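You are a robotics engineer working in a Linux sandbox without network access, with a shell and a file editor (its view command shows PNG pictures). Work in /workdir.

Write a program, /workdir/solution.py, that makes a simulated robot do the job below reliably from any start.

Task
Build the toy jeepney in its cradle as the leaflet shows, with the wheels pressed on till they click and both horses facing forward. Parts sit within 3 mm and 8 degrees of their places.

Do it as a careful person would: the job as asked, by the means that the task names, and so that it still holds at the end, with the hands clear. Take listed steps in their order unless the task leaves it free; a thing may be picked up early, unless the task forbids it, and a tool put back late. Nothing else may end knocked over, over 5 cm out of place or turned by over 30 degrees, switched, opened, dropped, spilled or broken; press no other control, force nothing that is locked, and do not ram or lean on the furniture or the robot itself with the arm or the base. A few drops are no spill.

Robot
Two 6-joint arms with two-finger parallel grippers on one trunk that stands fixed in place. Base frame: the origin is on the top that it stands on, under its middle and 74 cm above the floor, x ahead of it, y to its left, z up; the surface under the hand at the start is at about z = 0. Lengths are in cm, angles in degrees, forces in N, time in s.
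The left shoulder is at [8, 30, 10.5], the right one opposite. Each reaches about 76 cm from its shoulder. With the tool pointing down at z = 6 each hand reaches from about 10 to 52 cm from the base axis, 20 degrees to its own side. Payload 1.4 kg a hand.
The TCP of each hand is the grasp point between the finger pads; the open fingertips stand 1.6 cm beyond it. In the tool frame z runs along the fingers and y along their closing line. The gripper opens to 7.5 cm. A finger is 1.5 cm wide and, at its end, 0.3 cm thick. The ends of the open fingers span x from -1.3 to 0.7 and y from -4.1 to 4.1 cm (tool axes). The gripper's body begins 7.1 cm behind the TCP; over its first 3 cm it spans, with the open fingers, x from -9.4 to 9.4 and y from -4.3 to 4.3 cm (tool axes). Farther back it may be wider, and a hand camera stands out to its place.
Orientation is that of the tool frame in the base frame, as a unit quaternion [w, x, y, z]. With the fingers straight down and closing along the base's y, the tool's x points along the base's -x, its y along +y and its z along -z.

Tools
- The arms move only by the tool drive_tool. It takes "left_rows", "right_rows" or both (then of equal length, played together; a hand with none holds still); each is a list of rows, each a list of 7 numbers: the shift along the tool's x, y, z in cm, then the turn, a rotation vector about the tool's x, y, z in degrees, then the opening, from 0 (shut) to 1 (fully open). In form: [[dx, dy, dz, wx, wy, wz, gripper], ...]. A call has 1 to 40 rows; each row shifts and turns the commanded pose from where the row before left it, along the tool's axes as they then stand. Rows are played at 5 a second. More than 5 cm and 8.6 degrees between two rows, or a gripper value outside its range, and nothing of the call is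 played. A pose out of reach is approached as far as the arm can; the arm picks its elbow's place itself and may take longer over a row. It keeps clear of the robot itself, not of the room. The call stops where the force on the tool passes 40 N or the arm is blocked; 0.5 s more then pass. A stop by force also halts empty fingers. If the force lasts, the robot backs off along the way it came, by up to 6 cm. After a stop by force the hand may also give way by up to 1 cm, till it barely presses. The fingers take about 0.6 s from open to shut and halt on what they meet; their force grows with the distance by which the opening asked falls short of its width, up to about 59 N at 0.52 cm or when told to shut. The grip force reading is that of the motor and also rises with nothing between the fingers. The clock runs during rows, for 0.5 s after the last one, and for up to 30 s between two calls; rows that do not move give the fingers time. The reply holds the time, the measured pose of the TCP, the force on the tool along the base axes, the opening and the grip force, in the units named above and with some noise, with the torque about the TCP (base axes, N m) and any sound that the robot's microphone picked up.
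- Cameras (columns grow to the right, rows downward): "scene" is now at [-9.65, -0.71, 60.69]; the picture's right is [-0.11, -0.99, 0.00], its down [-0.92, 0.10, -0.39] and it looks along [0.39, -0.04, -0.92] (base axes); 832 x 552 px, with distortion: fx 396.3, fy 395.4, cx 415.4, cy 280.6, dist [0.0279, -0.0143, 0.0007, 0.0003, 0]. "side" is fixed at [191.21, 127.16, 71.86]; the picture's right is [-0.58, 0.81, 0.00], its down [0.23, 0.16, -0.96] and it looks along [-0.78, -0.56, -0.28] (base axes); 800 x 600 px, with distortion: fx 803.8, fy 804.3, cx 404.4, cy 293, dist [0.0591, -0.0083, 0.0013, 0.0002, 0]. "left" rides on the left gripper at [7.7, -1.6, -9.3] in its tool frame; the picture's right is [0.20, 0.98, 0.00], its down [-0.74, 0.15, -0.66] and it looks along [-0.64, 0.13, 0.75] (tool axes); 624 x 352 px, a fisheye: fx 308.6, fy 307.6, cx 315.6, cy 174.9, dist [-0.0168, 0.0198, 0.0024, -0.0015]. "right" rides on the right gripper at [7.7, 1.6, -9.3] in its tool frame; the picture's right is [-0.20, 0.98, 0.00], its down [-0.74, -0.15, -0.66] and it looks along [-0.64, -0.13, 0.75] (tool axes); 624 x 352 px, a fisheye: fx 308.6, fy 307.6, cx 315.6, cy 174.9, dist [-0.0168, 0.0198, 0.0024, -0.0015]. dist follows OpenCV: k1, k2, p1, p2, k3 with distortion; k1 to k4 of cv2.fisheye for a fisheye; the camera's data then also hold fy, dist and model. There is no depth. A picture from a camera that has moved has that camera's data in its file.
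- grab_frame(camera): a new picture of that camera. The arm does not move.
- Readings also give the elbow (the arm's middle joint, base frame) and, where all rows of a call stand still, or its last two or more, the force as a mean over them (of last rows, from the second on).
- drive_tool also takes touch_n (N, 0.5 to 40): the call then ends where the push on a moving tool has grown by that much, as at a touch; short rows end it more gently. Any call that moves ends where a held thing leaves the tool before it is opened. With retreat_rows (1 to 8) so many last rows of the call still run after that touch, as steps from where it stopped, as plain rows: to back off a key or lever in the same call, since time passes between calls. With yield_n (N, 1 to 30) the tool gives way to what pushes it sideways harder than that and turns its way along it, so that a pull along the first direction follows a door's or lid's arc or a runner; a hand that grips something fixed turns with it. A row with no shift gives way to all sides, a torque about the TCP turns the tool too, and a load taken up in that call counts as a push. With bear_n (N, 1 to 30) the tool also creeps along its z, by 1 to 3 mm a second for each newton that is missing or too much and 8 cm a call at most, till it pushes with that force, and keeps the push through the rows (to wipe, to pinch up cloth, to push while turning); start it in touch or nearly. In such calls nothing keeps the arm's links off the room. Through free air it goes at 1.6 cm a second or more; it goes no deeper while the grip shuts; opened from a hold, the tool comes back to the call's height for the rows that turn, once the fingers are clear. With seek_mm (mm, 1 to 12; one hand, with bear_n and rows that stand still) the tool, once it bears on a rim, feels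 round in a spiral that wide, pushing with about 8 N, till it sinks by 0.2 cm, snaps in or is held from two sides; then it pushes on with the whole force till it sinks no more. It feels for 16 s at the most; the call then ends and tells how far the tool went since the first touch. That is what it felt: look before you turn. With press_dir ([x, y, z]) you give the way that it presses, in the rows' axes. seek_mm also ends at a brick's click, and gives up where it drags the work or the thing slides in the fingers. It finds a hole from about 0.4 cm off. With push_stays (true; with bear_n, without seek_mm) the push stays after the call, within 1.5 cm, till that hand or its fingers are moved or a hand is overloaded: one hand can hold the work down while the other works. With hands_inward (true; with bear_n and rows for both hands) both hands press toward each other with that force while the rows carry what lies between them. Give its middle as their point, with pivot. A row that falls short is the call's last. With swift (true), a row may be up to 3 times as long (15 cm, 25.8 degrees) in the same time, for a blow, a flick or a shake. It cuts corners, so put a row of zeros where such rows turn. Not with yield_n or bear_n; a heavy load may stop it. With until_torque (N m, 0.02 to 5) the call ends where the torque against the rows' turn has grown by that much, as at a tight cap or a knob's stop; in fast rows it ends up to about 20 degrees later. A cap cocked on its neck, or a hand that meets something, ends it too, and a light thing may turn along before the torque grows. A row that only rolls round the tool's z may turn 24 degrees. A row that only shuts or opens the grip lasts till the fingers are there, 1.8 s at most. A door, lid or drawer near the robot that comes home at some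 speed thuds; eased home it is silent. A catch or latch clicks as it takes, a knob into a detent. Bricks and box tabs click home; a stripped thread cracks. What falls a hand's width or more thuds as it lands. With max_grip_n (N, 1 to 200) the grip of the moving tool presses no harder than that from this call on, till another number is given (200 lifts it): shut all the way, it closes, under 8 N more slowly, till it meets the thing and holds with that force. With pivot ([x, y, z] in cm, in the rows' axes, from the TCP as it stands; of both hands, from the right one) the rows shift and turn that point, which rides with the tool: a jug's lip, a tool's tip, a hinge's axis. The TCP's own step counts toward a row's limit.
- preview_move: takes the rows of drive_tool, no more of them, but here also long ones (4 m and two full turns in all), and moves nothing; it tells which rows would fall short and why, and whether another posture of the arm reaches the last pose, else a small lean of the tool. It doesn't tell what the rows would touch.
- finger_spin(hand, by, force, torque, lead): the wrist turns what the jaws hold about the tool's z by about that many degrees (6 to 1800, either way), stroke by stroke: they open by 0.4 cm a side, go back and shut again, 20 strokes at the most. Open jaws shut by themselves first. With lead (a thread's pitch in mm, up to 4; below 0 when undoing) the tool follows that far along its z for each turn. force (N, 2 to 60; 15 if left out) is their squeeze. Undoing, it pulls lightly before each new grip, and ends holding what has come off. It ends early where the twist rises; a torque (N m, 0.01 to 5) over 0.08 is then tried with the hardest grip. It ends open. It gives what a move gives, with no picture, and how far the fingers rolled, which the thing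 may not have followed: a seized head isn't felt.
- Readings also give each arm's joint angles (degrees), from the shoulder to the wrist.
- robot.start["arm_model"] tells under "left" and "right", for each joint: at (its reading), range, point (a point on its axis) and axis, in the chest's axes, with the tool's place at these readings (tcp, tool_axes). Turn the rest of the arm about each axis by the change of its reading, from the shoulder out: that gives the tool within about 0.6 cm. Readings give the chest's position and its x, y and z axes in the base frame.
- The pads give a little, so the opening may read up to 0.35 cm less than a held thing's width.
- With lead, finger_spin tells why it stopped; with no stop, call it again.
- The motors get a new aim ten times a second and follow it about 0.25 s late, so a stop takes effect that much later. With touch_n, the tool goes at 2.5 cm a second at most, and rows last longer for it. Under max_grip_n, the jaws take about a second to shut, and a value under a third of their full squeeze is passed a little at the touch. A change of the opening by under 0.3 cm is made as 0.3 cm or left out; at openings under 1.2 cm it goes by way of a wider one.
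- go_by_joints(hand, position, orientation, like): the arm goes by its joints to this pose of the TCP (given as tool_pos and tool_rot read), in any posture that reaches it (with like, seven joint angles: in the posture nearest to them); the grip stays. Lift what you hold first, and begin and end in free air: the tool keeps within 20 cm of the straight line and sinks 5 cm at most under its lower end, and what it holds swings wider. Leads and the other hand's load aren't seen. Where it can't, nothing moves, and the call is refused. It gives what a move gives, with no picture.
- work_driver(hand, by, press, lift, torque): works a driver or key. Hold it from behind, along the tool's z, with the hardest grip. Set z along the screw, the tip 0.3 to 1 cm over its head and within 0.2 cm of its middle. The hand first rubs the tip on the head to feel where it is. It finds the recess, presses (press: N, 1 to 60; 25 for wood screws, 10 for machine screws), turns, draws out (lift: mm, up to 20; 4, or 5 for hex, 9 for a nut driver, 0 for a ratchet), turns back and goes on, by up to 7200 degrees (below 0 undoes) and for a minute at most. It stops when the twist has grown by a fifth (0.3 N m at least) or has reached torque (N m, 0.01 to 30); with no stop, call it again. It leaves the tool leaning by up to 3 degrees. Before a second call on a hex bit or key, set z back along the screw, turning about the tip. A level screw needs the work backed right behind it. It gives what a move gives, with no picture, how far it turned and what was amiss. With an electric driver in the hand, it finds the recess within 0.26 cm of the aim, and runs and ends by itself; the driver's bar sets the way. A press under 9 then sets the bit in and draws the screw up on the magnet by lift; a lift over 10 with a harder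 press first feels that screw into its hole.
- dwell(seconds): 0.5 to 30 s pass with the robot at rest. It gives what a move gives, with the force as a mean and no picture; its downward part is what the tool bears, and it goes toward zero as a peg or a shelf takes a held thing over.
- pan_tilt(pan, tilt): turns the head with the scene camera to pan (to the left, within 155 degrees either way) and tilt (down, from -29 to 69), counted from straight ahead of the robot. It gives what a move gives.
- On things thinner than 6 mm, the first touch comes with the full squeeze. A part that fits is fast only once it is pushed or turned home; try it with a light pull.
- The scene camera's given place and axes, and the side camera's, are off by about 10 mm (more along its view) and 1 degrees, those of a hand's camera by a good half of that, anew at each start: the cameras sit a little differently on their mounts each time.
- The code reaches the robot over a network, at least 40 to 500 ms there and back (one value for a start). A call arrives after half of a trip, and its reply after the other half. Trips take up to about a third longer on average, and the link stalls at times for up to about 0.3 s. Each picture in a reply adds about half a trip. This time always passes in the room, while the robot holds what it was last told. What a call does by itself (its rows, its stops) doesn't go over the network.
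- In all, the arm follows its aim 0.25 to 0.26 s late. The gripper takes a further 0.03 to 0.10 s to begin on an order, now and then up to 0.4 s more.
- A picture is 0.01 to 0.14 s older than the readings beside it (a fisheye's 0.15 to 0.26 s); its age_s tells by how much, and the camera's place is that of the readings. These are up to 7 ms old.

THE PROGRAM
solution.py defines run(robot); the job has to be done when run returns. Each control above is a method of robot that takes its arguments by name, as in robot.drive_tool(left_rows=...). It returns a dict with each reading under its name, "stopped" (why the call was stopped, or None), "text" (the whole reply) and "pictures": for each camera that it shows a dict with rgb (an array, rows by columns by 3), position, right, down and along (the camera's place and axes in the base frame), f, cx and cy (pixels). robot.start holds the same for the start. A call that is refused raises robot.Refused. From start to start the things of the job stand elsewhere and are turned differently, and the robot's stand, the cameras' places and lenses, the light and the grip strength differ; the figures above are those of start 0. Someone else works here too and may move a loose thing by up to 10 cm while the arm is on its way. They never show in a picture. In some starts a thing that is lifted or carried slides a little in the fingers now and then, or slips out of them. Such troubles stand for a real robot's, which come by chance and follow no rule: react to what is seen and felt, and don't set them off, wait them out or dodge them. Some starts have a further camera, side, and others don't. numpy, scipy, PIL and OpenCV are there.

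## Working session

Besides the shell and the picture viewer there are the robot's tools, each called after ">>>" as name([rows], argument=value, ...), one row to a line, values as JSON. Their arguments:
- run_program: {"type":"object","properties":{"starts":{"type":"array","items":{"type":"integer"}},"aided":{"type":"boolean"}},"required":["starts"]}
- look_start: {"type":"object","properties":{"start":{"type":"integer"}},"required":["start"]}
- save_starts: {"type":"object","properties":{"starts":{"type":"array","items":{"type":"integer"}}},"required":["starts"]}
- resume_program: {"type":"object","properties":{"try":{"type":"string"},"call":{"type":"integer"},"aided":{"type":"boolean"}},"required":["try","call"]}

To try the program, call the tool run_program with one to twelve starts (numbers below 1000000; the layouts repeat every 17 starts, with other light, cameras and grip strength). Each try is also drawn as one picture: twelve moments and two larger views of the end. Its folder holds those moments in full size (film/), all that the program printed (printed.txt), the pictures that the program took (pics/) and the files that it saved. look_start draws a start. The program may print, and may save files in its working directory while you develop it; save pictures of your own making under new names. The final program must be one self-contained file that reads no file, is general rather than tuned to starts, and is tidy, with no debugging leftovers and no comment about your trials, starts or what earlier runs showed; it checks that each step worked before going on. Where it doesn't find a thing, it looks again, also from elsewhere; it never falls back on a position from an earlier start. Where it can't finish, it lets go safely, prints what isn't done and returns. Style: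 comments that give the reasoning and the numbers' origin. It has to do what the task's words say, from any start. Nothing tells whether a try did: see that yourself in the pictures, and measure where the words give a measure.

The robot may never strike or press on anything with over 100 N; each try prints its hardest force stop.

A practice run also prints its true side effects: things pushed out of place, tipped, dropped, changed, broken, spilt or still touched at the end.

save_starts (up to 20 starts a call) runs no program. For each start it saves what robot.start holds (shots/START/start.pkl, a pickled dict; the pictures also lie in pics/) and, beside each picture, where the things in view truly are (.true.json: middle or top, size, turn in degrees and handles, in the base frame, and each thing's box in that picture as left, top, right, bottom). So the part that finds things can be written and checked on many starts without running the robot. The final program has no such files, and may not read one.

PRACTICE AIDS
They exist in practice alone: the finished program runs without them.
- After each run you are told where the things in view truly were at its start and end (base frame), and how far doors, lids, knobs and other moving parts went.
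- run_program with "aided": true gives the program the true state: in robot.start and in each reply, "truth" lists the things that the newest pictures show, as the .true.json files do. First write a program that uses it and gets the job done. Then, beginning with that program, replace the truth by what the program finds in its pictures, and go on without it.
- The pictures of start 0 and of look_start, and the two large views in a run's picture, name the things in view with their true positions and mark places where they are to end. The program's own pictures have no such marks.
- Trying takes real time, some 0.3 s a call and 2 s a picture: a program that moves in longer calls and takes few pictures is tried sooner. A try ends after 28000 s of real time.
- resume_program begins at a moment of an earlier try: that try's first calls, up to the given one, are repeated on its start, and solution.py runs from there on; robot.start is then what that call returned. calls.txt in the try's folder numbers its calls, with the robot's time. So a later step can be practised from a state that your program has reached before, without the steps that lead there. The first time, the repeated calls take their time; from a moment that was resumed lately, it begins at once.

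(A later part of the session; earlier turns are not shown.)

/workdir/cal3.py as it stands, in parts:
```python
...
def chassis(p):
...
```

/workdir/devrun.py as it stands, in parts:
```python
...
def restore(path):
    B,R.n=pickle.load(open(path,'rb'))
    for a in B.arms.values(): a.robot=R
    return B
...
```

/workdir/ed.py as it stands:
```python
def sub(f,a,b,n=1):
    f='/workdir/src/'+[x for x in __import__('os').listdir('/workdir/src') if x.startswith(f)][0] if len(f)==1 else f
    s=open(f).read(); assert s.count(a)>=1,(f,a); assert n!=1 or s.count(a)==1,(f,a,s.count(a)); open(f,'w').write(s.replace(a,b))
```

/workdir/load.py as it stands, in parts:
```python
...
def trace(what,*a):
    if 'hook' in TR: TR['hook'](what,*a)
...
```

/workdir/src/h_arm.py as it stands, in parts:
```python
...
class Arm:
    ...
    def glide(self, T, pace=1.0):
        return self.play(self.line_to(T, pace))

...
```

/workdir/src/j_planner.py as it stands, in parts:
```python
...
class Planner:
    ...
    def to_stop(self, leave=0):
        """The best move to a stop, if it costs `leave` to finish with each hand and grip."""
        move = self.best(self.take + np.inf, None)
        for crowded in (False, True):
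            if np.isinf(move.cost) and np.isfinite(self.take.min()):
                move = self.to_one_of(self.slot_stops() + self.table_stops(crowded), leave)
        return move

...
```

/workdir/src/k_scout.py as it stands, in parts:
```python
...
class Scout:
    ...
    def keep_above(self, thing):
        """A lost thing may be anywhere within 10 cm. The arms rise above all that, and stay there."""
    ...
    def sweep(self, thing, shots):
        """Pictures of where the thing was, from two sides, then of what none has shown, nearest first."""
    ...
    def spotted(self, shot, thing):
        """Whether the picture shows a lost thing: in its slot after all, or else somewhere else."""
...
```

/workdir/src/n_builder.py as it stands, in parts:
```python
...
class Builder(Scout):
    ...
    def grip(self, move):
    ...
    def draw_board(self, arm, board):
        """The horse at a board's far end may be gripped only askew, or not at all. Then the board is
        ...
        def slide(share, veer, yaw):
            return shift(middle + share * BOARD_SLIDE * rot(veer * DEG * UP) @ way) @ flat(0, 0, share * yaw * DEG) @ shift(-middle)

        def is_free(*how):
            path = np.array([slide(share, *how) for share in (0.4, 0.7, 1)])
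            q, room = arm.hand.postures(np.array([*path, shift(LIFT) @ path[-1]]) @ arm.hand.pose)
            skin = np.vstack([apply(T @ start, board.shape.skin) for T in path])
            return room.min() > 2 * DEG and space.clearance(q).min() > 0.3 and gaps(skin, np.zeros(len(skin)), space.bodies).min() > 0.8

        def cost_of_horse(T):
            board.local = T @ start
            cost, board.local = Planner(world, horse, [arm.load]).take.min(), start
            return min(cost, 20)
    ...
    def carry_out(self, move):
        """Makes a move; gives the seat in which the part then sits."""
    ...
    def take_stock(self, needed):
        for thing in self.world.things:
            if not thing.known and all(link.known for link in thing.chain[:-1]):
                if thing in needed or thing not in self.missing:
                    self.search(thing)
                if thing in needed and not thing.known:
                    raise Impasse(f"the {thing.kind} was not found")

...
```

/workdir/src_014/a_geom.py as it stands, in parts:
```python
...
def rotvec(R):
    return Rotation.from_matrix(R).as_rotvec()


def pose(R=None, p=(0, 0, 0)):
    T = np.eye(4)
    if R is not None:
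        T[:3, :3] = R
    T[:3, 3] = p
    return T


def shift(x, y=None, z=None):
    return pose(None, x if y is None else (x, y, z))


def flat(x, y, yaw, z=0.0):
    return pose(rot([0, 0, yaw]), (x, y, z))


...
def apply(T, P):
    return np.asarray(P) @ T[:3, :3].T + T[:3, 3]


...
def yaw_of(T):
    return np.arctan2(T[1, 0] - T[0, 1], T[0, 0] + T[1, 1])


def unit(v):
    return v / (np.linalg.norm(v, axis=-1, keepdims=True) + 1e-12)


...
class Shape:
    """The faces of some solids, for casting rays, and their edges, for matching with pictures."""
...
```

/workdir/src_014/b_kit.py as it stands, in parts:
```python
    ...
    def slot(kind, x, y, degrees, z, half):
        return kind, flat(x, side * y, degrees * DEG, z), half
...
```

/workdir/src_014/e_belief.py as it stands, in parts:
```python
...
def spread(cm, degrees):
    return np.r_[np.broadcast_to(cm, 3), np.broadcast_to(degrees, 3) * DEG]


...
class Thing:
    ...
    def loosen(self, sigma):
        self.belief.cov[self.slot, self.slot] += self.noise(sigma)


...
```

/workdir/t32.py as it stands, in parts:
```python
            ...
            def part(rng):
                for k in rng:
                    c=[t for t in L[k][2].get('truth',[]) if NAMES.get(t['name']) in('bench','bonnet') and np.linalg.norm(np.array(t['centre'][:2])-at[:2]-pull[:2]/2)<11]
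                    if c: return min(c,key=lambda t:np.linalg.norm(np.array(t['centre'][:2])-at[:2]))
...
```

```bash
cd /workdir; export OMP_NUM_THREADS=1 OPENBLAS_NUM_THREADS=1; cat > t70.py <<'EOF'
from devrun import *
import devrun
class N: pass
devrun.R=N()
for run in sys.argv[1:]:
  for st in (6,7,9,10,13):
    try: B=restore(f'runs/014_start{run}/ck_{st}.pkl')
    except FileNotFoundError: continue
    W=B.world; horse=B.stock[1][3]; b=horse.holder; T0=b.local; H=W.hands['left']; out=[]
    if not horse.known: continue
    u=unit((H.links.foot-b.pose[:3,3])*(1,1,0))
    for d,veer,yaw in((0,0,0),(3.5,0,0),(3.5,0,-10),(3.5,-35,0),(3.5,-70,0),(3.5,-35,10),(3.5,35,0)):
        b.local=shift(d*rot(veer*DEG*UP)@u)@T0@flat(0,0,yaw*DEG); P=Planner(W,horse); k=P.take[0].argmin(); X=horse.pose@P.grips.pose[k]
        out.append(f'{P.take[0,k]:.1f} t{np.degrees(np.arccos(-X[2,2])):.0f} s{np.linalg.norm(rotvec(P.skew[0,k][:3,:3]))/DEG:.0f}' if np.isfinite(P.take[0,k]) else 'inf')
    print(run,int(run)%17,'step',st,' | '.join(out),flush=True)
EOF
python t70.py 71 76 72 > /tmp/a & python t70.py 70 77 79 84 > /tmp/b; wait; cat /tmp/a /tmp/b
```

```text
71 3 step 6 5.3 t30 s16 | 4.1 t30 s8 | 2.5 t30 s0 | 2.6 t30 s8 | 3.3 t30 s8 | 3.0 t30 s8 | 4.2 t30 s8
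71 3 step 7 5.3 t30 s16 | 4.1 t30 s8 | 2.6 t30 s0 | 2.6 t30 s8 | 3.3 t30 s8 | 3.0 t30 s8 | 4.3 t30 s8
71 3 step 9 5.3 t30 s16 | 4.1 t30 s8 | 3.4 t30 s0 | 2.6 t30 s8 | 3.3 t30 s8 | 3.0 t30 s8 | 4.2 t30 s8
71 3 step 10 inf | inf | inf | 8.2 t20 s17 | 8.9 t20 s17 | 4.9 t20 s16 | inf
71 3 step 13 inf | inf | inf | 11.5 t20 s19 | 9.1 t20 s17 | 5.0 t20 s16 | inf
76 8 step 6 6.1 t40 s16 | 5.3 t30 s16 | 5.2 t30 s16 | 3.7 t40 s8 | 5.3 t40 s16 | 5.3 t40 s16 | 5.7 t30 s16
76 8 step 7 5.3 t40 s8 | 3.9 t30 s8 | 5.2 t30 s16 | 3.7 t40 s8 | 5.3 t40 s16 | 3.9 t40 s8 | 4.4 t30 s8
76 8 step 9 5.3 t40 s8 | 3.9 t30 s8 | 5.2 t30 s16 | 3.7 t40 s8 | 5.3 t40 s16 | 3.9 t40 s8 | 4.3 t30 s8
76 8 step 10 5.3 t40 s8 | 3.9 t20 s8 | 8.0 t20 s13 | 5.1 t30 s16 | 5.3 t40 s16 | 3.9 t40 s8 | 5.6 t20 s16
76 8 step 13 5.7 t50 s16 | 3.9 t20 s8 | 8.9 t20 s13 | 5.4 t30 s9 | 5.3 t40 s16 | 3.9 t40 s8 | 5.6 t20 s16
72 4 step 6 1.4 t40 s0 | 1.0 t30 s0 | 0.6 t30 s0 | 1.1 t40 s0 | 1.1 t40 s0 | 1.1 t40 s0 | 1.1 t40 s0
72 4 step 7 1.4 t40 s0 | 1.0 t30 s0 | 0.6 t30 s0 | 1.1 t40 s0 | 1.1 t40 s0 | 1.1 t40 s0 | 1.1 t40 s0
72 4 step 9 1.4 t40 s0 | 1.0 t30 s0 | 0.6 t30 s0 | 1.1 t40 s0 | 1.1 t40 s0 | 1.1 t40 s0 | 1.1 t40 s0
72 4 step 10 1.4 t40 s0 | 1.0 t30 s0 | 0.6 t30 s0 | 1.1 t40 s0 | 1.1 t40 s0 | 1.1 t40 s0 | 2.6 t30 s8
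72 4 step 13 1.4 t40 s0 | 1.0 t30 s0 | 2.8 t20 s8 | 1.1 t40 s0 | 1.1 t40 s0 | 1.1 t40 s0 | 2.6 t30 s8
70 2 step 6 1.9 t40 s0 | 1.1 t40 s0 | 0.7 t30 s0 | 1.1 t40 s0 | 1.1 t40 s0 | 1.2 t40 s0 | 1.6 t40 s0
70 2 step 7 1.9 t40 s0 | 1.1 t30 s0 | 0.7 t30 s0 | 1.1 t40 s0 | 1.1 t40 s0 | 1.2 t40 s0 | 1.4 t40 s0
70 2 step 9 1.9 t40 s0 | 1.1 t30 s0 | 0.7 t30 s0 | 1.1 t40 s0 | 1.1 t40 s0 | 1.2 t40 s0 | 1.5 t40 s0
70 2 step 10 1.9 t40 s0 | 1.1 t30 s0 | 1.5 t30 s0 | 1.1 t40 s0 | 1.1 t40 s0 | 1.2 t40 s0 | 2.6 t30 s8
70 2 step 13 1.9 t40 s0 | 1.1 t30 s0 | 2.4 t20 s8 | 1.1 t40 s0 | 1.1 t40 s0 | 1.2 t40 s0 | 3.6 t30 s8
77 9 step 6 1.1 t40 s0 | 0.7 t30 s0 | 0.6 t30 s0 | 0.7 t30 s0 | 1.1 t40 s0 | 1.1 t40 s0 | 0.9 t30 s0
77 9 step 7 1.1 t40 s0 | 0.7 t30 s0 | 0.6 t30 s0 | 0.7 t30 s0 | 1.1 t40 s0 | 1.1 t40 s0 | 0.9 t30 s0
77 9 step 9 1.1 t40 s0 | 0.7 t30 s0 | 0.6 t30 s0 | 0.7 t30 s0 | 1.1 t40 s0 | 1.1 t40 s0 | 1.0 t30 s0
77 9 step 10 1.1 t40 s0 | 0.9 t30 s0 | 2.2 t20 s0 | 0.7 t30 s0 | 1.1 t40 s0 | 1.1 t40 s0 | 3.0 t20 s8
77 9 step 13 1.1 t40 s0 | 2.5 t20 s8 | 2.3 t20 s8 | 0.7 t30 s0 | 1.1 t40 s0 | 1.1 t40 s0 | 3.0 t20 s8
79 11 step 6 1.1 t40 s0 | 0.7 t30 s0 | 0.6 t30 s0 | 0.7 t30 s0 | 1.1 t30 s0 | 1.1 t30 s0 | 0.8 t30 s0
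79 11 step 7 1.1 t40 s0 | 0.7 t30 s0 | 0.6 t30 s0 | 0.7 t30 s0 | 1.0 t30 s0 | 1.1 t30 s0 | 0.8 t30 s0
79 11 step 9 1.1 t40 s0 | 0.7 t30 s0 | 0.6 t30 s0 | 0.7 t30 s0 | 1.1 t30 s0 | 1.1 t30 s0 | 0.8 t30 s0
79 11 step 10 1.1 t40 s0 | 0.9 t30 s0 | 0.9 t20 s0 | 0.7 t30 s0 | 1.1 t30 s0 | 1.1 t40 s0 | 2.4 t20 s8
79 11 step 13 1.2 t40 s0 | 2.3 t20 s8 | 0.9 t20 s0 | 0.7 t30 s0 | 1.1 t30 s0 | 1.1 t40 s0 | 2.4 t20 s8
84 16 step 6 3.0 t40 s8 | 2.2 t30 s0 | 0.8 t30 s0 | 1.3 t40 s0 | 1.2 t40 s0 | 1.4 t40 s0 | 2.6 t30 s8
84 16 step 7 3.0 t40 s8 | 2.1 t30 s0 | 0.7 t30 s0 | 1.1 t40 s0 | 1.2 t40 s0 | 1.4 t40 s0 | 2.6 t30 s8
84 16 step 9 3.0 t40 s8 | 2.1 t30 s0 | 0.7 t30 s0 | 1.2 t40 s0 | 1.2 t40 s0 | 1.4 t40 s0 | 2.6 t30 s8
84 16 step 10 4.8 t30 s16 | 4.4 t20 s8 | 2.9 t20 s8 | 2.6 t30 s8 | 1.2 t40 s0 | 1.4 t40 s0 | 4.2 t20 s5
```

```bash
cd /workdir; export OMP_NUM_THREADS=1 OPENBLAS_NUM_THREADS=1; cat > e4.py <<'EOF'
from ed import sub
sub('n','''        if part.kind == "panel" and holder in set(self.boards.values()) - self.drawn:
            self.draw_board(arm, holder)
''','''        if part.kind == "windscreen" and holder is self.boards[1] and not self.drawn:
            self.drawn = self.draw_board(arm, holder)
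''')
sub('n','''[], collections.defaultdict(list), set(), False''','''[], collections.defaultdict(list), False, False''')
sub('n','''        """The horse at a board's far end may be gripped only askew, or not at all. Then the board is
        slid a little towards the arm, by its panel, which still stands in its long slot."""
        world, start, middle = self.world, board.local, board.pose[:3, 3]
        horse = next((thing for thing in world.things if thing.known and thing.holder is board and thing.kind == "horse"), None)
''','''        """The horse at the far end of the left board may be within reach only of a skewed grip. If so,
        the board is slid nearer by the windscreen, which is gripped but still in its slot."""
        world, start, middle, horse = self.world, board.local, board.pose[:3, 3], self.stock[1][3]
''')
sub('n','''        self.drawn.add(board)
        as_it_is = cost_of_horse(np.eye(4)) if horse else 0
''','''        as_it_is = cost_of_horse(np.eye(4)) if horse.known and horse.holder is board else 0
''')
sub('n','''if as_it_is > 2 and is_free(*how)]''','''if as_it_is > 2.3 and is_free(*how)]''')
sub('n','''itertools.product((0, -35, 35), (0, -10, 10))''','''itertools.product((0, -25, -50, 25), (0, -10, 10))''')
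sub('n','''        if options and min(options)[0] < as_it_is - 0.5:
            before = arm.hand.pose
            arm.glide(slide(1, *min(options)[1]) @ before, 0.4)
            moved_by = arm.hand.pose @ inv(before)
            board.local = flat(*apply(moved_by, middle)[:2], yaw_of(moved_by)) @ shift(-middle * (1, 1, 0)) @ start
            board.loosen(spread((0.25, 0.25, 0), (0, 0, 1.5)))
''','''        if not options or min(options)[0] > as_it_is - 0.5:
            return False
        before = arm.hand.pose
        arm.glide(slide(1, *min(options)[1]) @ before, 0.4)
        moved_by = arm.hand.pose @ inv(before)
        board.local = flat(*apply(moved_by, middle)[:2], yaw_of(moved_by)) @ shift(-middle * (1, 1, 0)) @ start
        board.loosen(spread((0.35, 0.35, 0), (0, 0, 2.5)))      # the slot has play
        return True
''')
sub('n','''    def in_the_way(self, part, seat):''','''    def fetch_early(self, part):
        """The jeepney's body will be in the way of a hand that reaches low over it. A part that
        would then be hard to take is moved now to where it won't be."""
        for _ in range(3):
            with contextlib.suppress(Setback):
                self.take_stock(part.chain)
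                now = Planner(self.world, part, failed=self.failed)
                with self.world.fence([(JEEPNEY_BODY, self.chassis.pose)]):
                    later = Planner(self.world, part)
                    trace("early", part.kind, now.take.min(), later.take.min())
                    if later.take.min() < max(2.3, now.take.min() + 1):
                        return
                    later.take, later.skew, later.opening = now.take, now.skew, now.opening
                    move = later.to_stop()
                if np.isfinite(move.cost):
                    self.carry_out(move)
                return

    def in_the_way(self, part, seat):''')
sub('n','''BOARD_SLIDE =''','''JEEPNEY_BODY = Shape([box(-5.7, 12.3, -4.3, 4.3, 4, 12.1, ANY), box(-4.2, 8.6, -2.6, 2.6, 12, 14, ANY)])
BOARD_SLIDE =''')
sub('n','''            trace("step", builder, parts.index(part))
''','''            trace("step", builder, parts.index(part))
            if part is parts[8]:        # the first panel
                for small in parts[-3:]:
                    builder.fetch_early(small)
''')
sub('f','''    def on_table(self, places, margin):''','''    @contextlib.contextmanager
    def fence(self, bodies):
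        """For a while, these count as obstacles too."""
        self.fenced_off = bodies
        try:
            yield
        finally:
            self.fenced_off = []

    def on_table(self, places, margin):''')
sub('k','''        """A lost thing may be anywhere within 10 cm. The arms rise above all that, and stay there."""''','''        """A lost thing may be anywhere within 10 cm. The arms rise above all that room; it is given."""''')
sub('k','''        self.world.fenced_off = fence
''','''        return fence
''')
sub('k','''        try:
            if thing.placed:
                self.keep_above(thing)
            if not any(self.spotted(shot, thing) for shot in self.sweep(thing, shots)):
                self.missing.add(thing)
        finally:
            self.world.fenced_off = []
''','''        with self.world.fence(self.keep_above(thing) if thing.placed else []):
            if not any(self.spotted(shot, thing) for shot in self.sweep(thing, shots)):
                self.missing.add(thing)
''')
EOF
python e4.py; fk(){ timeout 570 python fake.py $1 2>&1 | cut -c1-500 | tail -12; grep -E "board [0-9]+\.[0-9]+ [0-9-]|early|WRONG|SETBACK|MOVE horse|Error" /tmp/fk/$1/log.txt | grep -v look | cut -c1-150; }; fk 3 > /tmp/a & fk 8 > /tmp/b; wait; cat /tmp/a /tmp/b
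```

```text
The jeepney is built.
3 OK 319s robot 712s rss 291MB 231:HIT bench -0.8 | 293:HIT bench -1.2
  48   64.4   0.8m    board 5.43 0.95 -25.00 -10.00 1.55 -50.00 -10.00 2.62 0.00 0.00
 169  259.0   2.2m    SETBACK the fingers did not close on the bench
 274  408.5   3.5m    early sign 0.06 0.06
 274  408.5   3.6m    early horse 0.00 0.00
 274  408.5   3.6m    early horse 5.44 inf
 274  408.5   3.6m MOVE horse left cost 14.0 grip -0.59 0.00 2.68 | 0.0 150.0 0.0 skew 14 0 -8 to table
 399  601.8   4.7m MOVE horse left cost 1.4 grip -0.45 0.00 2.76 | 0.0 160.0 0.0 skew 0 0 0 to bonnet
 417  626.4   4.9m MOVE horse left cost 0.2 grip -0.30 0.00 2.82 | 0.0 170.0 0.0 skew 0 0 0 to bonnet
The jeepney is built.
8 OK 205s robot 488s rss 277MB 
 161  223.5   1.7m    board 4.37 2.97 -25.00 10.00 3.00 0.00 10.00 3.14 -25.00 0.00
 189  263.8   2.0m    early sign 0.00 0.00
 189  263.8   2.0m    early horse 0.00 0.00
 189  263.8   2.0m    early horse 4.35 4.72
 267  373.6   2.8m MOVE horse left cost 0.8 grip -0.30 0.00 2.82 | 0.0 170.0 0.0 skew 0 0 0 to bonnet
 285  400.4   3.0m MOVE horse left cost 11.1 grip -0.80 0.00 2.45 | 0.0 130.0 0.0 skew 5 0 -6 to bonnet
```

```bash
cd /workdir && ls && wc -l src/*.py
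```

```text
__pycache__
build.py
cal1.pkl
cal1.py
cal2.py
cal3.pkl
cal3.py
crop.py
dev.py
devrun.py
ds.py
ds011.pkl
ds012.pkl
e1.py
e2.py
e3.py
e4.py
ed.py
endpose.py
ev.sh
fake.py
far.py
fr.pkl
fr2.pkl
gen1.py
gen2.py
hops.py
ins.py
kerr.py
kin.py
lay.py
leaf.py
load.py
mj.py
mkds.py
mksv.py
mont.py
o1.txt
o2.txt
ov.py
par.pkl
path1.pkl
path2.pkl
pecks.py
pics
plot.py
pm.py
rec.py
rect.py
runs
seg.sh
shots
sol_main.py
solution.py
src
src_011
src_012
src_013
src_014
start0
sv
t1.py
t10.py
t11.py
t12.py
t13.py
t14.py
t15.py
t16.py
t2.py
t20.py
t21.py
t22.py
t23.py
t24.py
t25.py
t26.py
t27.py
t3.py
t30.py
t31.py
t32.py
t33.py
t34.py
t35.py
t36.py
t37.py
t38.py
t39.py
t4.py
t40.py
t41.py
t42.py
t43.py
t44.py
t45.py
t46.py
t47.py
t48.py
t49.py
t5.py
t50.py
t51.py
t52.py
t53.py
t54.py
t55.py
t56.py
t57.py
t58.py
t59.py
t6.py
t60.py
t61.py
t62.py
t63.py
t64.py
t65.py
t66.py
t67.py
t68.py
t69.py
t7.py
t70.py
t8.py
t9.py
texts.py
tr.py
v
vis0.py
wb.pkl
wheels.pkl
   178 src/a_geom.py
   139 src/b_kit.py
   275 src/c_vision.py
    75 src/d_arm.py
   184 src/e_belief.py
   210 src/f_world.py
   142 src/g_plan.py
   168 src/h_arm.py
   123 src/i_grips.py
   257 src/j_planner.py
   238 src/k_scout.py
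   132 src/m_seat.py
   428 src/n_builder.py
  2549 total
```

```bash
cd /workdir && cat src/n_builder.py
```

```text
# ----------------------------------------------------------------------------------------------
# The work.
# ----------------------------------------------------------------------------------------------
JUST_GRIPPED = spread((0.06, 0.03, 0.05), (0.7, 1.5, 0.7))
CARRIED = spread((0.05, 0.005, 0.04), (0.1, 1, 0.1))
TOUCHED = spread((0.06, 0.06, 0), (0, 0, 0.4))      # the play of the chassis in its cradle
PECKS = 15          # a part mostly goes in at the first or second
JEEPNEY_BODY = Shape([box(-5.7, 12.3, -4.3, 4.3, 4, 12.1, ANY), box(-4.2, 8.6, -2.6, 2.6, 12, 14, ANY)])
BOARD_SLIDE = 3.5   # cm; well within the 5 cm that count as out of place
EASY_REACH = 62     # cm from an arm's foot; a grip reaches 68 cm at most, and then only at a slant


def foot_of(part):
    """Half the length and width of a part's underside."""
    return np.abs(part.shape.solids[0][0][:, :2]).max(0)


def as_left(part):
    """The doubt about a part that has been let go of: it may lean, or rest on a rim with one end."""
    return spread((0.15, 0.15, 0.22), (*np.minimum(0.25 / foot_of(part)[::-1] / DEG, 3.5), 1.5))


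class Builder(Scout):
    def __init__(self, robot):
        super().__init__(robot)
        self.seats, self.built = dict(self.steps()), set()
        self.failed, self.dragged, self.drawn, self.nudged = [], collections.defaultdict(list), False, False

    # ---- Taking a part ----

    def sight(self, arm, part):
        """Makes sure that the part, and the board that it may be in, are where they were."""
        before, found = part.pose, self.look(arm, part)
        for thing in part.chain:
            if found[thing] is False and thing is not self.chassis:
                thing.lost = True
                raise Setback(f"the {thing.kind} is not where it was")
        if np.linalg.norm(untwist(inv(before) @ part.pose) / spread(2.5, 25)) > 1:
            raise Setback(f"the {part.kind} has been moved")

    def approach(self, arm, part, aim, opening):
        """Goes to the pose aim(), which follows the part. A part that may have been moved or is
        known only roughly is first looked at from higher up."""
        doubt = np.trace(self.world.belief.doubt(self.world.belief.between(arm.hand, part)[1])[:3, :3])
        if part.holder is None or doubt > 0.4 ** 2:
            for higher in (shift(5 * UP) @ aim(), shift(2 * UP) @ aim() @ shift(0, 0, -5)):
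                q, room = arm.hand.posture(higher)
                if room > 0 and Space(self.world, arm.hand, max(opening, 4)).clearance(q)[0] > 1:
                    arm.travel(q, max(opening, 4))
                    self.sight(arm, part)
                    break
        q, room = arm.hand.posture(aim())
        if room < -1 * DEG:
            raise Setback("out of reach")
        arm.travel(q, opening)
        self.sight(arm, part)

    def grip(self, move):
        arm, part, opening = self.use(move.hand), move.part, move.opening

        def aim(back=0):
            return part.pose @ move.grip @ move.skew @ shift(0, 0, -back)
        self.approach(arm, part, lambda: arm.stood_off(aim()), opening)
        arm.settle(arm.stood_off(aim()), 0.6)
        arm.glide(aim(STAND_OFF / 2))
        self.sight(arm, part)
        arm.settle(aim(STAND_OFF / 2), 0.3)
        if arm.glide(aim(), 0.7) or arm.miss(aim()) > 0.8:
            arm.glide(arm.stood_off(aim()))
            raise Setback(f"something is in the way of the {part.kind}")
        arm.open_to(0)
        trace("gripped", self, arm, move)
        # The pads give a little. A horse that is taken lengthwise may be met at its tail or its rump.
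        if abs(arm.width - move.width + 0.1) > (0.6 if part.kind == "horse" and move.width > 1 else 0.4):
            arm.let_go(opening)
            part.loosen(NUDGED[0])
            part.lost = not self.look(arm, part)[part]
            raise Setback(f"the fingers did not close on the {part.kind}")
        arm.held_width = arm.width
        askew = spread((0.15, 0, 0.15), (0, 4, 0)) * np.linalg.norm(rotvec(move.skew[:3, :3])) / (15 * DEG)
        part.gripped_by(arm.hand, move.grip, JUST_GRIPPED + askew)
        if np.linalg.norm(arm.force) > 9:
            arm.relax()

    def pick(self, move):
        arm, part, holder = self.arms[move.hand], move.part, move.part.holder
        self.grip(move)
        if part.kind == "windscreen" and holder is self.boards[1] and not self.drawn:
            self.drawn = self.draw_board(arm, holder)
        arm.glide(shift(LIFT) @ arm.hand.pose, 0.5)
        self.look(arm, part)

    def draw_board(self, arm, board):
        """The horse at the far end of the left board may be within reach only of a skewed grip. If so,
        the board is slid nearer by the windscreen, which is gripped but still in its slot."""
        world, start, middle, horse = self.world, board.local, board.pose[:3, 3], self.stock[1][3]
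        space, way = Space(world, arm.hand, arm.width, [arm.load, board]), unit((arm.hand.links.foot - middle) * (1, 1, 0))

        def slide(share, veer, yaw):
            return shift(middle + share * BOARD_SLIDE * rot(veer * DEG * UP) @ way) @ flat(0, 0, share * yaw * DEG) @ shift(-middle)

        def is_free(*how):
            path = np.array([slide(share, *how) for share in (0.4, 0.7, 1)])
            q, room = arm.hand.postures(np.array([*path, shift(LIFT) @ path[-1]]) @ arm.hand.pose)
            skin = np.vstack([apply(T @ start, board.shape.skin) for T in path])
            return room.min() > 2 * DEG and space.clearance(q).min() > 0.3 and gaps(skin, np.zeros(len(skin)), space.bodies).min() > 0.8

        def cost_of_horse(T):
            board.local = T @ start
            cost, board.local = Planner(world, horse, [arm.load]).take.min(), start
            return min(cost, 20)
        as_it_is = cost_of_horse(np.eye(4)) if horse.known and horse.holder is board else 0
        options = [(cost_of_horse(slide(1, *how)), how) for how in itertools.product((0, -25, -50, 25), (0, -10, 10))
                   if as_it_is > 2.3 and is_free(*how)]
        trace("board", as_it_is, np.array([(cost, *how) for cost, how in sorted(options)[:3]]))
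        if not options or min(options)[0] > as_it_is - 0.5:
            return False
        before = arm.hand.pose
        arm.glide(slide(1, *min(options)[1]) @ before, 0.4)
        moved_by = arm.hand.pose @ inv(before)
        board.local = flat(*apply(moved_by, middle)[:2], yaw_of(moved_by)) @ shift(-middle * (1, 1, 0)) @ start
        board.loosen(spread((0.35, 0.35, 0), (0, 0, 2.5)))      # the slot has play
        return True

    def drag(self, part):
        """Draws a far part nearer, pressing on its edge with about 5 N, or first clears the way for
        that. False if there is no call for it, or no means."""
        place, skin = part.pose[:3, 3], apply(part.pose, part.shape.skin)
        hand = min(self.arms, key=lambda hand: np.linalg.norm(hand.links.foot - place))
        if part.holder is not None or np.linalg.norm(hand.links.foot - place) < EASY_REACH or len(self.dragged[part]) > 5:
            return False
        gain, touch, pull = plan_drag(self.world, hand, part, self.dragged[part])
        way = unit(hand.links.foot - place)
        blockers = [thing for cm in range(2, 8) for thing in self.waiting(part)
                    if gaps(skin + cm * way, np.zeros(len(skin)), [(thing.shape, thing.pose)]).min() < 0.8]
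        if gain < 3.5 and blockers and (self.clear_away(blockers[0], [place, place + 6 * way]) or self.drag(blockers[0])):
            return True
        if not gain:
            return False
        arm = self.use(hand)
        self.dragged[part].append(touch[:3, 3])
        trace("drag", gain, (part.pose @ touch)[:3, 3], pull, untwist(touch))
        self.approach(arm, part, lambda: shift(2.5 * UP + 1.5 * unit(pull)) @ part.pose @ touch, 0)
        arm.glide(shift(0.8 * UP) @ part.pose @ touch)
        self.sight(arm, part)
        arm.settle(shift(0.6 * UP) @ part.pose @ touch, 0.2)
        down = arm.line_to(part.pose @ touch, 0.4)
        along = arm.line_to(shift(pull) @ part.pose @ touch, 0.6, down[-1])
        up = arm.line_to(shift(pull + 3 * UP) @ part.pose @ touch, 1.0, along[-1])
        arm.play(down + [arm.leading(T, -5 * UP) for T in down[-1:] * 3 + along] + up)
        part.local, part.lost = shift(pull) @ part.local, True
        return True

    # ---- Setting it down ----

    def turned_to_suit(self, arm, seat):
        """The seat, with the held part turned the way that suits the hand best; None if none does."""
        part = arm.load
        turns = same_looking_turns(part.kind)
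        cost = pose_costs(Space(self.world, arm.hand, OPEN, [part], other_parked=True),
                          seat_pose(seat) @ turns @ inv(part.local), arm.width + SPARE_TO_LEAVE, way_out_of(seat))
        return seat._replace(local=seat.local @ turns[cost.argmin()]) if np.isfinite(cost.min()) else None

    def place(self, arm, seat):
        """Brings the held part into the seat, looking and feeling; it is still held at the end."""
        part, seating = arm.load, Seating(arm, seat)
        watch = [part] + [seat.holder] * (seat.holder is not None)
        q, room = arm.hand.postures(np.array([shift(up * UP) @ seating.aim(gap)
                                              for gap, up in ((seating.above + 0.7, 0.8), (1.5, 3), (1.5, 0))]))
        arm.travel(q[np.argmax(np.minimum(Space(self.world, arm.hand, arm.width).clearance(q), 0.4) - (room < 0))])
        part.loosen(CARRIED)
        self.look(arm, *watch)
        arm.glide(seating.aim(seating.above), 0.6)
        if seat.holder is None:
            seating.lower(-0.8)     # till it meets the table, whose height is known less well than a seat's
            return
        for _ in range(PECKS // 3):
            self.look(arm, *watch)
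            seating.hover()
            if any(seating.peck() for _ in range(3)):
                return
            arm.play(seating.lifted())
            part.loosen(CARRIED)
            seat.holder.loosen(TOUCHED)
        raise Misfit(f"the {part.kind} does not go into its place")

    def release(self, arm, seat):
        """Lets go, draws back, and tells whether the part sits in its seat."""
        part, clicked = arm.load, abs(way_out_of(seat) @ UP) < 0.5
        if seat.holder is None:
            part.hand_to(None, spread((0.1, 0.1, 0.15), 2))
        else:
            part.put(seat.holder, seat.local, IN_SLOT if clicked else as_left(part))
            seat.holder.loosen(TOUCHED)
        arm.let_go(arm.width + SPARE_TO_LEAVE + 0.1)
        if clicked:
            self.look(arm)
            return True
        return self.sits(part, seat, arm.shoot())

    def sits(self, part, seat, shot):
        """Whether the part stands in its seat. If this picture leaves a doubt, more are taken, of its
        broad side. The roof's place along the body shows only from there."""
        eyes, seen = [], False
        for k in range(3):
            seen |= bool(self.study(shot, part)[part])
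            trace("left", self, part, seat)
            if seen and (seat.holder is None or ((k or part is not self.roof) and self.gauge(part, seat, 1.5 * (k < 2)))):
                return True
            if k < 2:
                eyes.append(shot.hand.camera.pose[:3, 3])
                shot = self.view(apply(part.pose, part.shape.centre), [part], eyes, part.pose[:3, foot_of(part).argmin()])
        part.lost = not seen
        return False

    def gauge(self, part, seat, sigmas):
        """Whether the part is upright with all its foot down, by so many sigmas; a corner on a rim
        would be 0.74 cm up. Slots keep most parts within the tolerance. Nothing does so for the roof,
        and it carries the sign, so it has to be nearer."""
        T, rows = self.world.belief.between(seat.holder, part)
        home = max(seat.local @ same_looking_turns(part.kind), key=lambda X: np.sum(X[:3, :3] * T[:3, :3]))
        step, aside = untwist(inv(home) @ T), (apply(inv(home) @ T, part.shape.centre) - part.shape.centre)[:2]
        corners = [(*foot_of(part) * signs, 0) for signs in itertools.product(SIDES, SIDES)]
        gauges = np.vstack([np.c_[np.tile(UP, (4, 1)), np.cross(corners, UP)] / 0.37, np.eye(6)[3:] / (7 * DEG)])
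        doubt = np.sqrt(self.world.belief.doubt(gauges @ rows).diagonal())
        off_place = np.linalg.norm(aside / (0.14, 0.19)) if part is self.roof else np.abs(aside).max() / 0.27
        trace("corners", gauges @ step, "|", doubt, "|", aside)
        if max(off_place, *np.abs(gauges @ step) + sigmas * doubt) > 1:
            return False
        part.put(seat.holder, home @ flat(step[0], step[1], step[5]), IN_SLOT)
        return True

    # ---- The steps ----

    def carry_out(self, move):
        """Makes a move; gives the seat in which the part then sits."""
        trace("move", self, move)
        arm, part, seat = self.arms[move.hand], move.part, move.seat
        self.failed.append(move)        # until it has worked
        # The panels lean freely, so the roof can slip aside with them. They would fall over if it
        # were lifted off; so the first try is to draw it back as it lies.
        self.nudged = not self.nudged and part is self.roof and part.holder is seat.holder is self.chassis and \
            np.abs(untwist(inv(seat.local) @ part.local)[2:] / spread(0.2, (3, 1.2, 5))[2:]).max() < 1
        if self.nudged:
            self.grip(move)
            self.look(arm, part, seat.holder)
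            seating = Seating(arm, seat)
            seating.centre(seating.aim(seating.short + 0.05))
        else:
            if arm.load is not part:
                self.pick(move)
            seat = self.turned_to_suit(arm, seat)
            if seat is None:
                raise Setback(f"the {part.kind} sits in the fingers otherwise than planned")
            self.place(arm, seat)
        if not self.release(arm, seat):
            raise Setback(f"the {part.kind} does not sit right")
        self.failed.pop()
        return move.seat

    def waiting(self, besides):
        """The parts that are not yet built in."""
        return [thing for thing in self.world.things if thing.known and thing.kind in FACES and thing is not besides
                and thing.holder in (None, *self.boards.values())]

    def clear_away(self, part, places):
        """Makes a move that takes the part away from these places, or else gives False."""
        move = Planner(self.world, part, keep_off=places, failed=self.failed).to_stop()
        if np.isfinite(move.cost):
            self.carry_out(move)
        return np.isfinite(move.cost)

    def fetch_early(self, part):
        """The jeepney's body will be in the way of a hand that reaches low over it. A part that
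        would then be hard to take is moved now to where it won't be."""
        for _ in range(3):
            with contextlib.suppress(Setback):
                self.take_stock(part.chain)
                now = Planner(self.world, part, failed=self.failed)
                with self.world.fence([(JEEPNEY_BODY, self.chassis.pose)]):
                    later = Planner(self.world, part)
                    trace("early", part.kind, now.take.min(), later.take.min())
                    if later.take.min() < max(2.3, now.take.min() + 1):
                        return
                    later.take, later.skew, later.opening = now.take, now.skew, now.opening
                    move = later.to_stop()
                if np.isfinite(move.cost):
                    self.carry_out(move)
                return

    def in_the_way(self, part, seat):
        """The waiting part, nearest first, without which this one could be taken and set in place."""
        places = np.array([part.pose[:3, 3], seat_pose(seat)[:3, 3]])

        def distance(thing):
            return cKDTree(apply(thing.pose, thing.shape.skin)).query(places)[0].min()
        near = sorted((thing for thing in self.waiting(part) if distance(thing) < 16), key=distance)

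        def possible(without):
            planner = Planner(self.world, part, without)
            return np.isfinite(planner.take.min() + planner.leaves(seat).min())
        if near and not possible(()) and possible(near):
            return next((thing for thing in near if possible([thing])), near[0])
        return None

    def take_stock(self, needed):
        for thing in self.world.things:
            if not thing.known and all(link.known for link in thing.chain[:-1]):
                if thing in needed or thing not in self.missing:
                    self.search(thing)
                if thing in needed and not thing.known:
                    raise Impasse(f"the {thing.kind} was not found")

    def advance(self, part, seat):
        """Does the next thing that brings the part nearer to its seat. True once it sits there."""
        held = next((arm.load for arm in self.arms.values() if arm.load), None)
        if held is None:
            self.take_stock(part.chain + seat.holder.chain)
        places = [seat_pose(seat)[:3, 3], part.pose[:3, 3]]
        covers = [thing for thing in (self.sign, self.roof) if part.kind in ("panel", "windscreen")
                  and self.chassis in thing.chain[:-1]]
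        if held in (None, part) and not covers:
            planner = Planner(self.world, part, failed=self.failed)
            if planner.take.min() > 6 and self.drag(part):
                return False
            move = planner.next_move(seat)
            if np.isfinite(move.cost):
                return self.carry_out(move) is seat
        other = held or next(iter(covers), None) or self.in_the_way(part, seat)
        self.built.discard(other)
        if not (other and (self.clear_away(other, places) or self.drag(other))):
            part.lost = held is None
            raise Impasse(f"there is no way to bring the {part.kind} to its place")
        return False

    def mount(self, part):
        """Gives up after many tries, or when no plan is found thrice, with a fresh look in between."""
        reason, impasses = "it took too many moves", 0
        if part is self.roof and part.holder is not self.chassis:
            self.make_good(self.neighbours(part))       # while they can still be got at
        for _ in range(18):
            try:
                if self.advance(part, self.seats[part]):
                    self.built.add(part)
                    return
            except Setback as setback:
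                reason = str(setback)
                trace("SETBACK", reason)
                impasses += isinstance(setback, Impasse)
                if impasses == 3:
                    break
                if isinstance(setback, Misfit):
                    self.make_good(self.neighbours(part))
        raise Setback(reason)

    def neighbours(self, part):
        """The parts built in next to this one's seat. Wheels can't shift once they have clicked."""
        skin = apply(seat_pose(self.seats[part]), part.shape.skin)
        return [other for other, seat in self.seats.items() if other in self.built and other.kind != "wheel"
                and gaps(skin, np.zeros(len(skin)), [(other.shape, seat_pose(seat))]).min() < 0.7]

    def still_sits(self, part):
        seat = self.seats[part]
        if part in self.built and part.known:
            part.loosen(as_left(part))
            for _ in range(3):
                with contextlib.suppress(Setback):
                    return self.sits(part, seat, self.view(apply(part.pose, part.shape.centre), [part]))
        return False

    def make_good(self, parts):
        """Looks at these parts again, and sets right what later steps have disturbed, until all pass."""
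        for _ in range(8):
            for part in self.built.intersection(parts):     # lest they mislead as landmarks
                part.loosen(as_left(part))
            wrong = next((part for part in parts if not self.still_sits(part)), None)
            if wrong is None:
                return
            trace("WRONG", wrong.kind)
            self.built.discard(wrong)
            self.mount(wrong)
        raise Setback("the parts keep getting disturbed")

    def clear_hands(self):
        """Sets down what is still held, and parks the arms."""
        for arm, _ in itertools.product(self.arms.values(), range(3)):
            with contextlib.suppress(Setback):
                if arm.load:
                    self.clear_away(arm.load, [])
                if np.abs(arm.q - arm.hand.parking).max() > 0.1:
                    arm.travel(arm.hand.parking)

    def steps(self):
        """The leaflet's steps: each part with its seat."""
        def on(holder, x, y, z):
            return Seat(holder, shift(x, y, z), LIFT)
        chassis, stock = self.chassis, self.stock
        steps = [(stock[side][k], Seat(chassis, flat(x, side * 5.05, (1 - side) * np.pi / 2, AXLE_Z), np.array([0, side * 1.5, 0])))
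                 for side in (1, -1) for k, x in enumerate(AXLES_X)]
        steps += [(bench, on(chassis, 5.7, side * 1.95, DECK)) for bench, side in zip(self.benches, SIDES)]
        steps += [(stock[1][4], on(chassis, -4.39, 0, DECK)), (self.bonnet, on(chassis, -8.76, 0, DECK))]
        steps += [(stock[side][2], on(chassis, 4.19, side * 3.55, DECK)) for side in SIDES]
        steps += [(self.roof, on(chassis, 3.3, 0, 10.41)), (self.sign, on(self.roof, -7.08, 0, 1.16))]
        return steps + [(stock[side][3], on(self.bonnet, -1.79, side * 1.6, 3.31)) for side in SIDES]


def run(robot):
    builder = Builder(robot)
    parts = list(builder.seats)
    builder.survey()
    try:
        for part in parts:
            trace("step", builder, parts.index(part))
            if part is parts[8]:        # the first panel
                for small in parts[-3:]:
                    builder.fetch_early(small)
            builder.mount(part)
        # All but wheels and benches stand loosely where the hand has gone on working. The roof is
        # checked first: if it is set right, the walls under it mostly are too.
        trace("step", builder, 14)
        builder.make_good(sorted(parts[6:], key=lambda part: part is not builder.roof))
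        print("The jeepney is built.")
    except Setback as setback:
        left = ", ".join(part.kind for part in parts if part not in builder.built)
        print(f"Stopped, as {setback}. Not in place: {left or 'none, but the last check was not finished'}.")
    builder.clear_hands()
```

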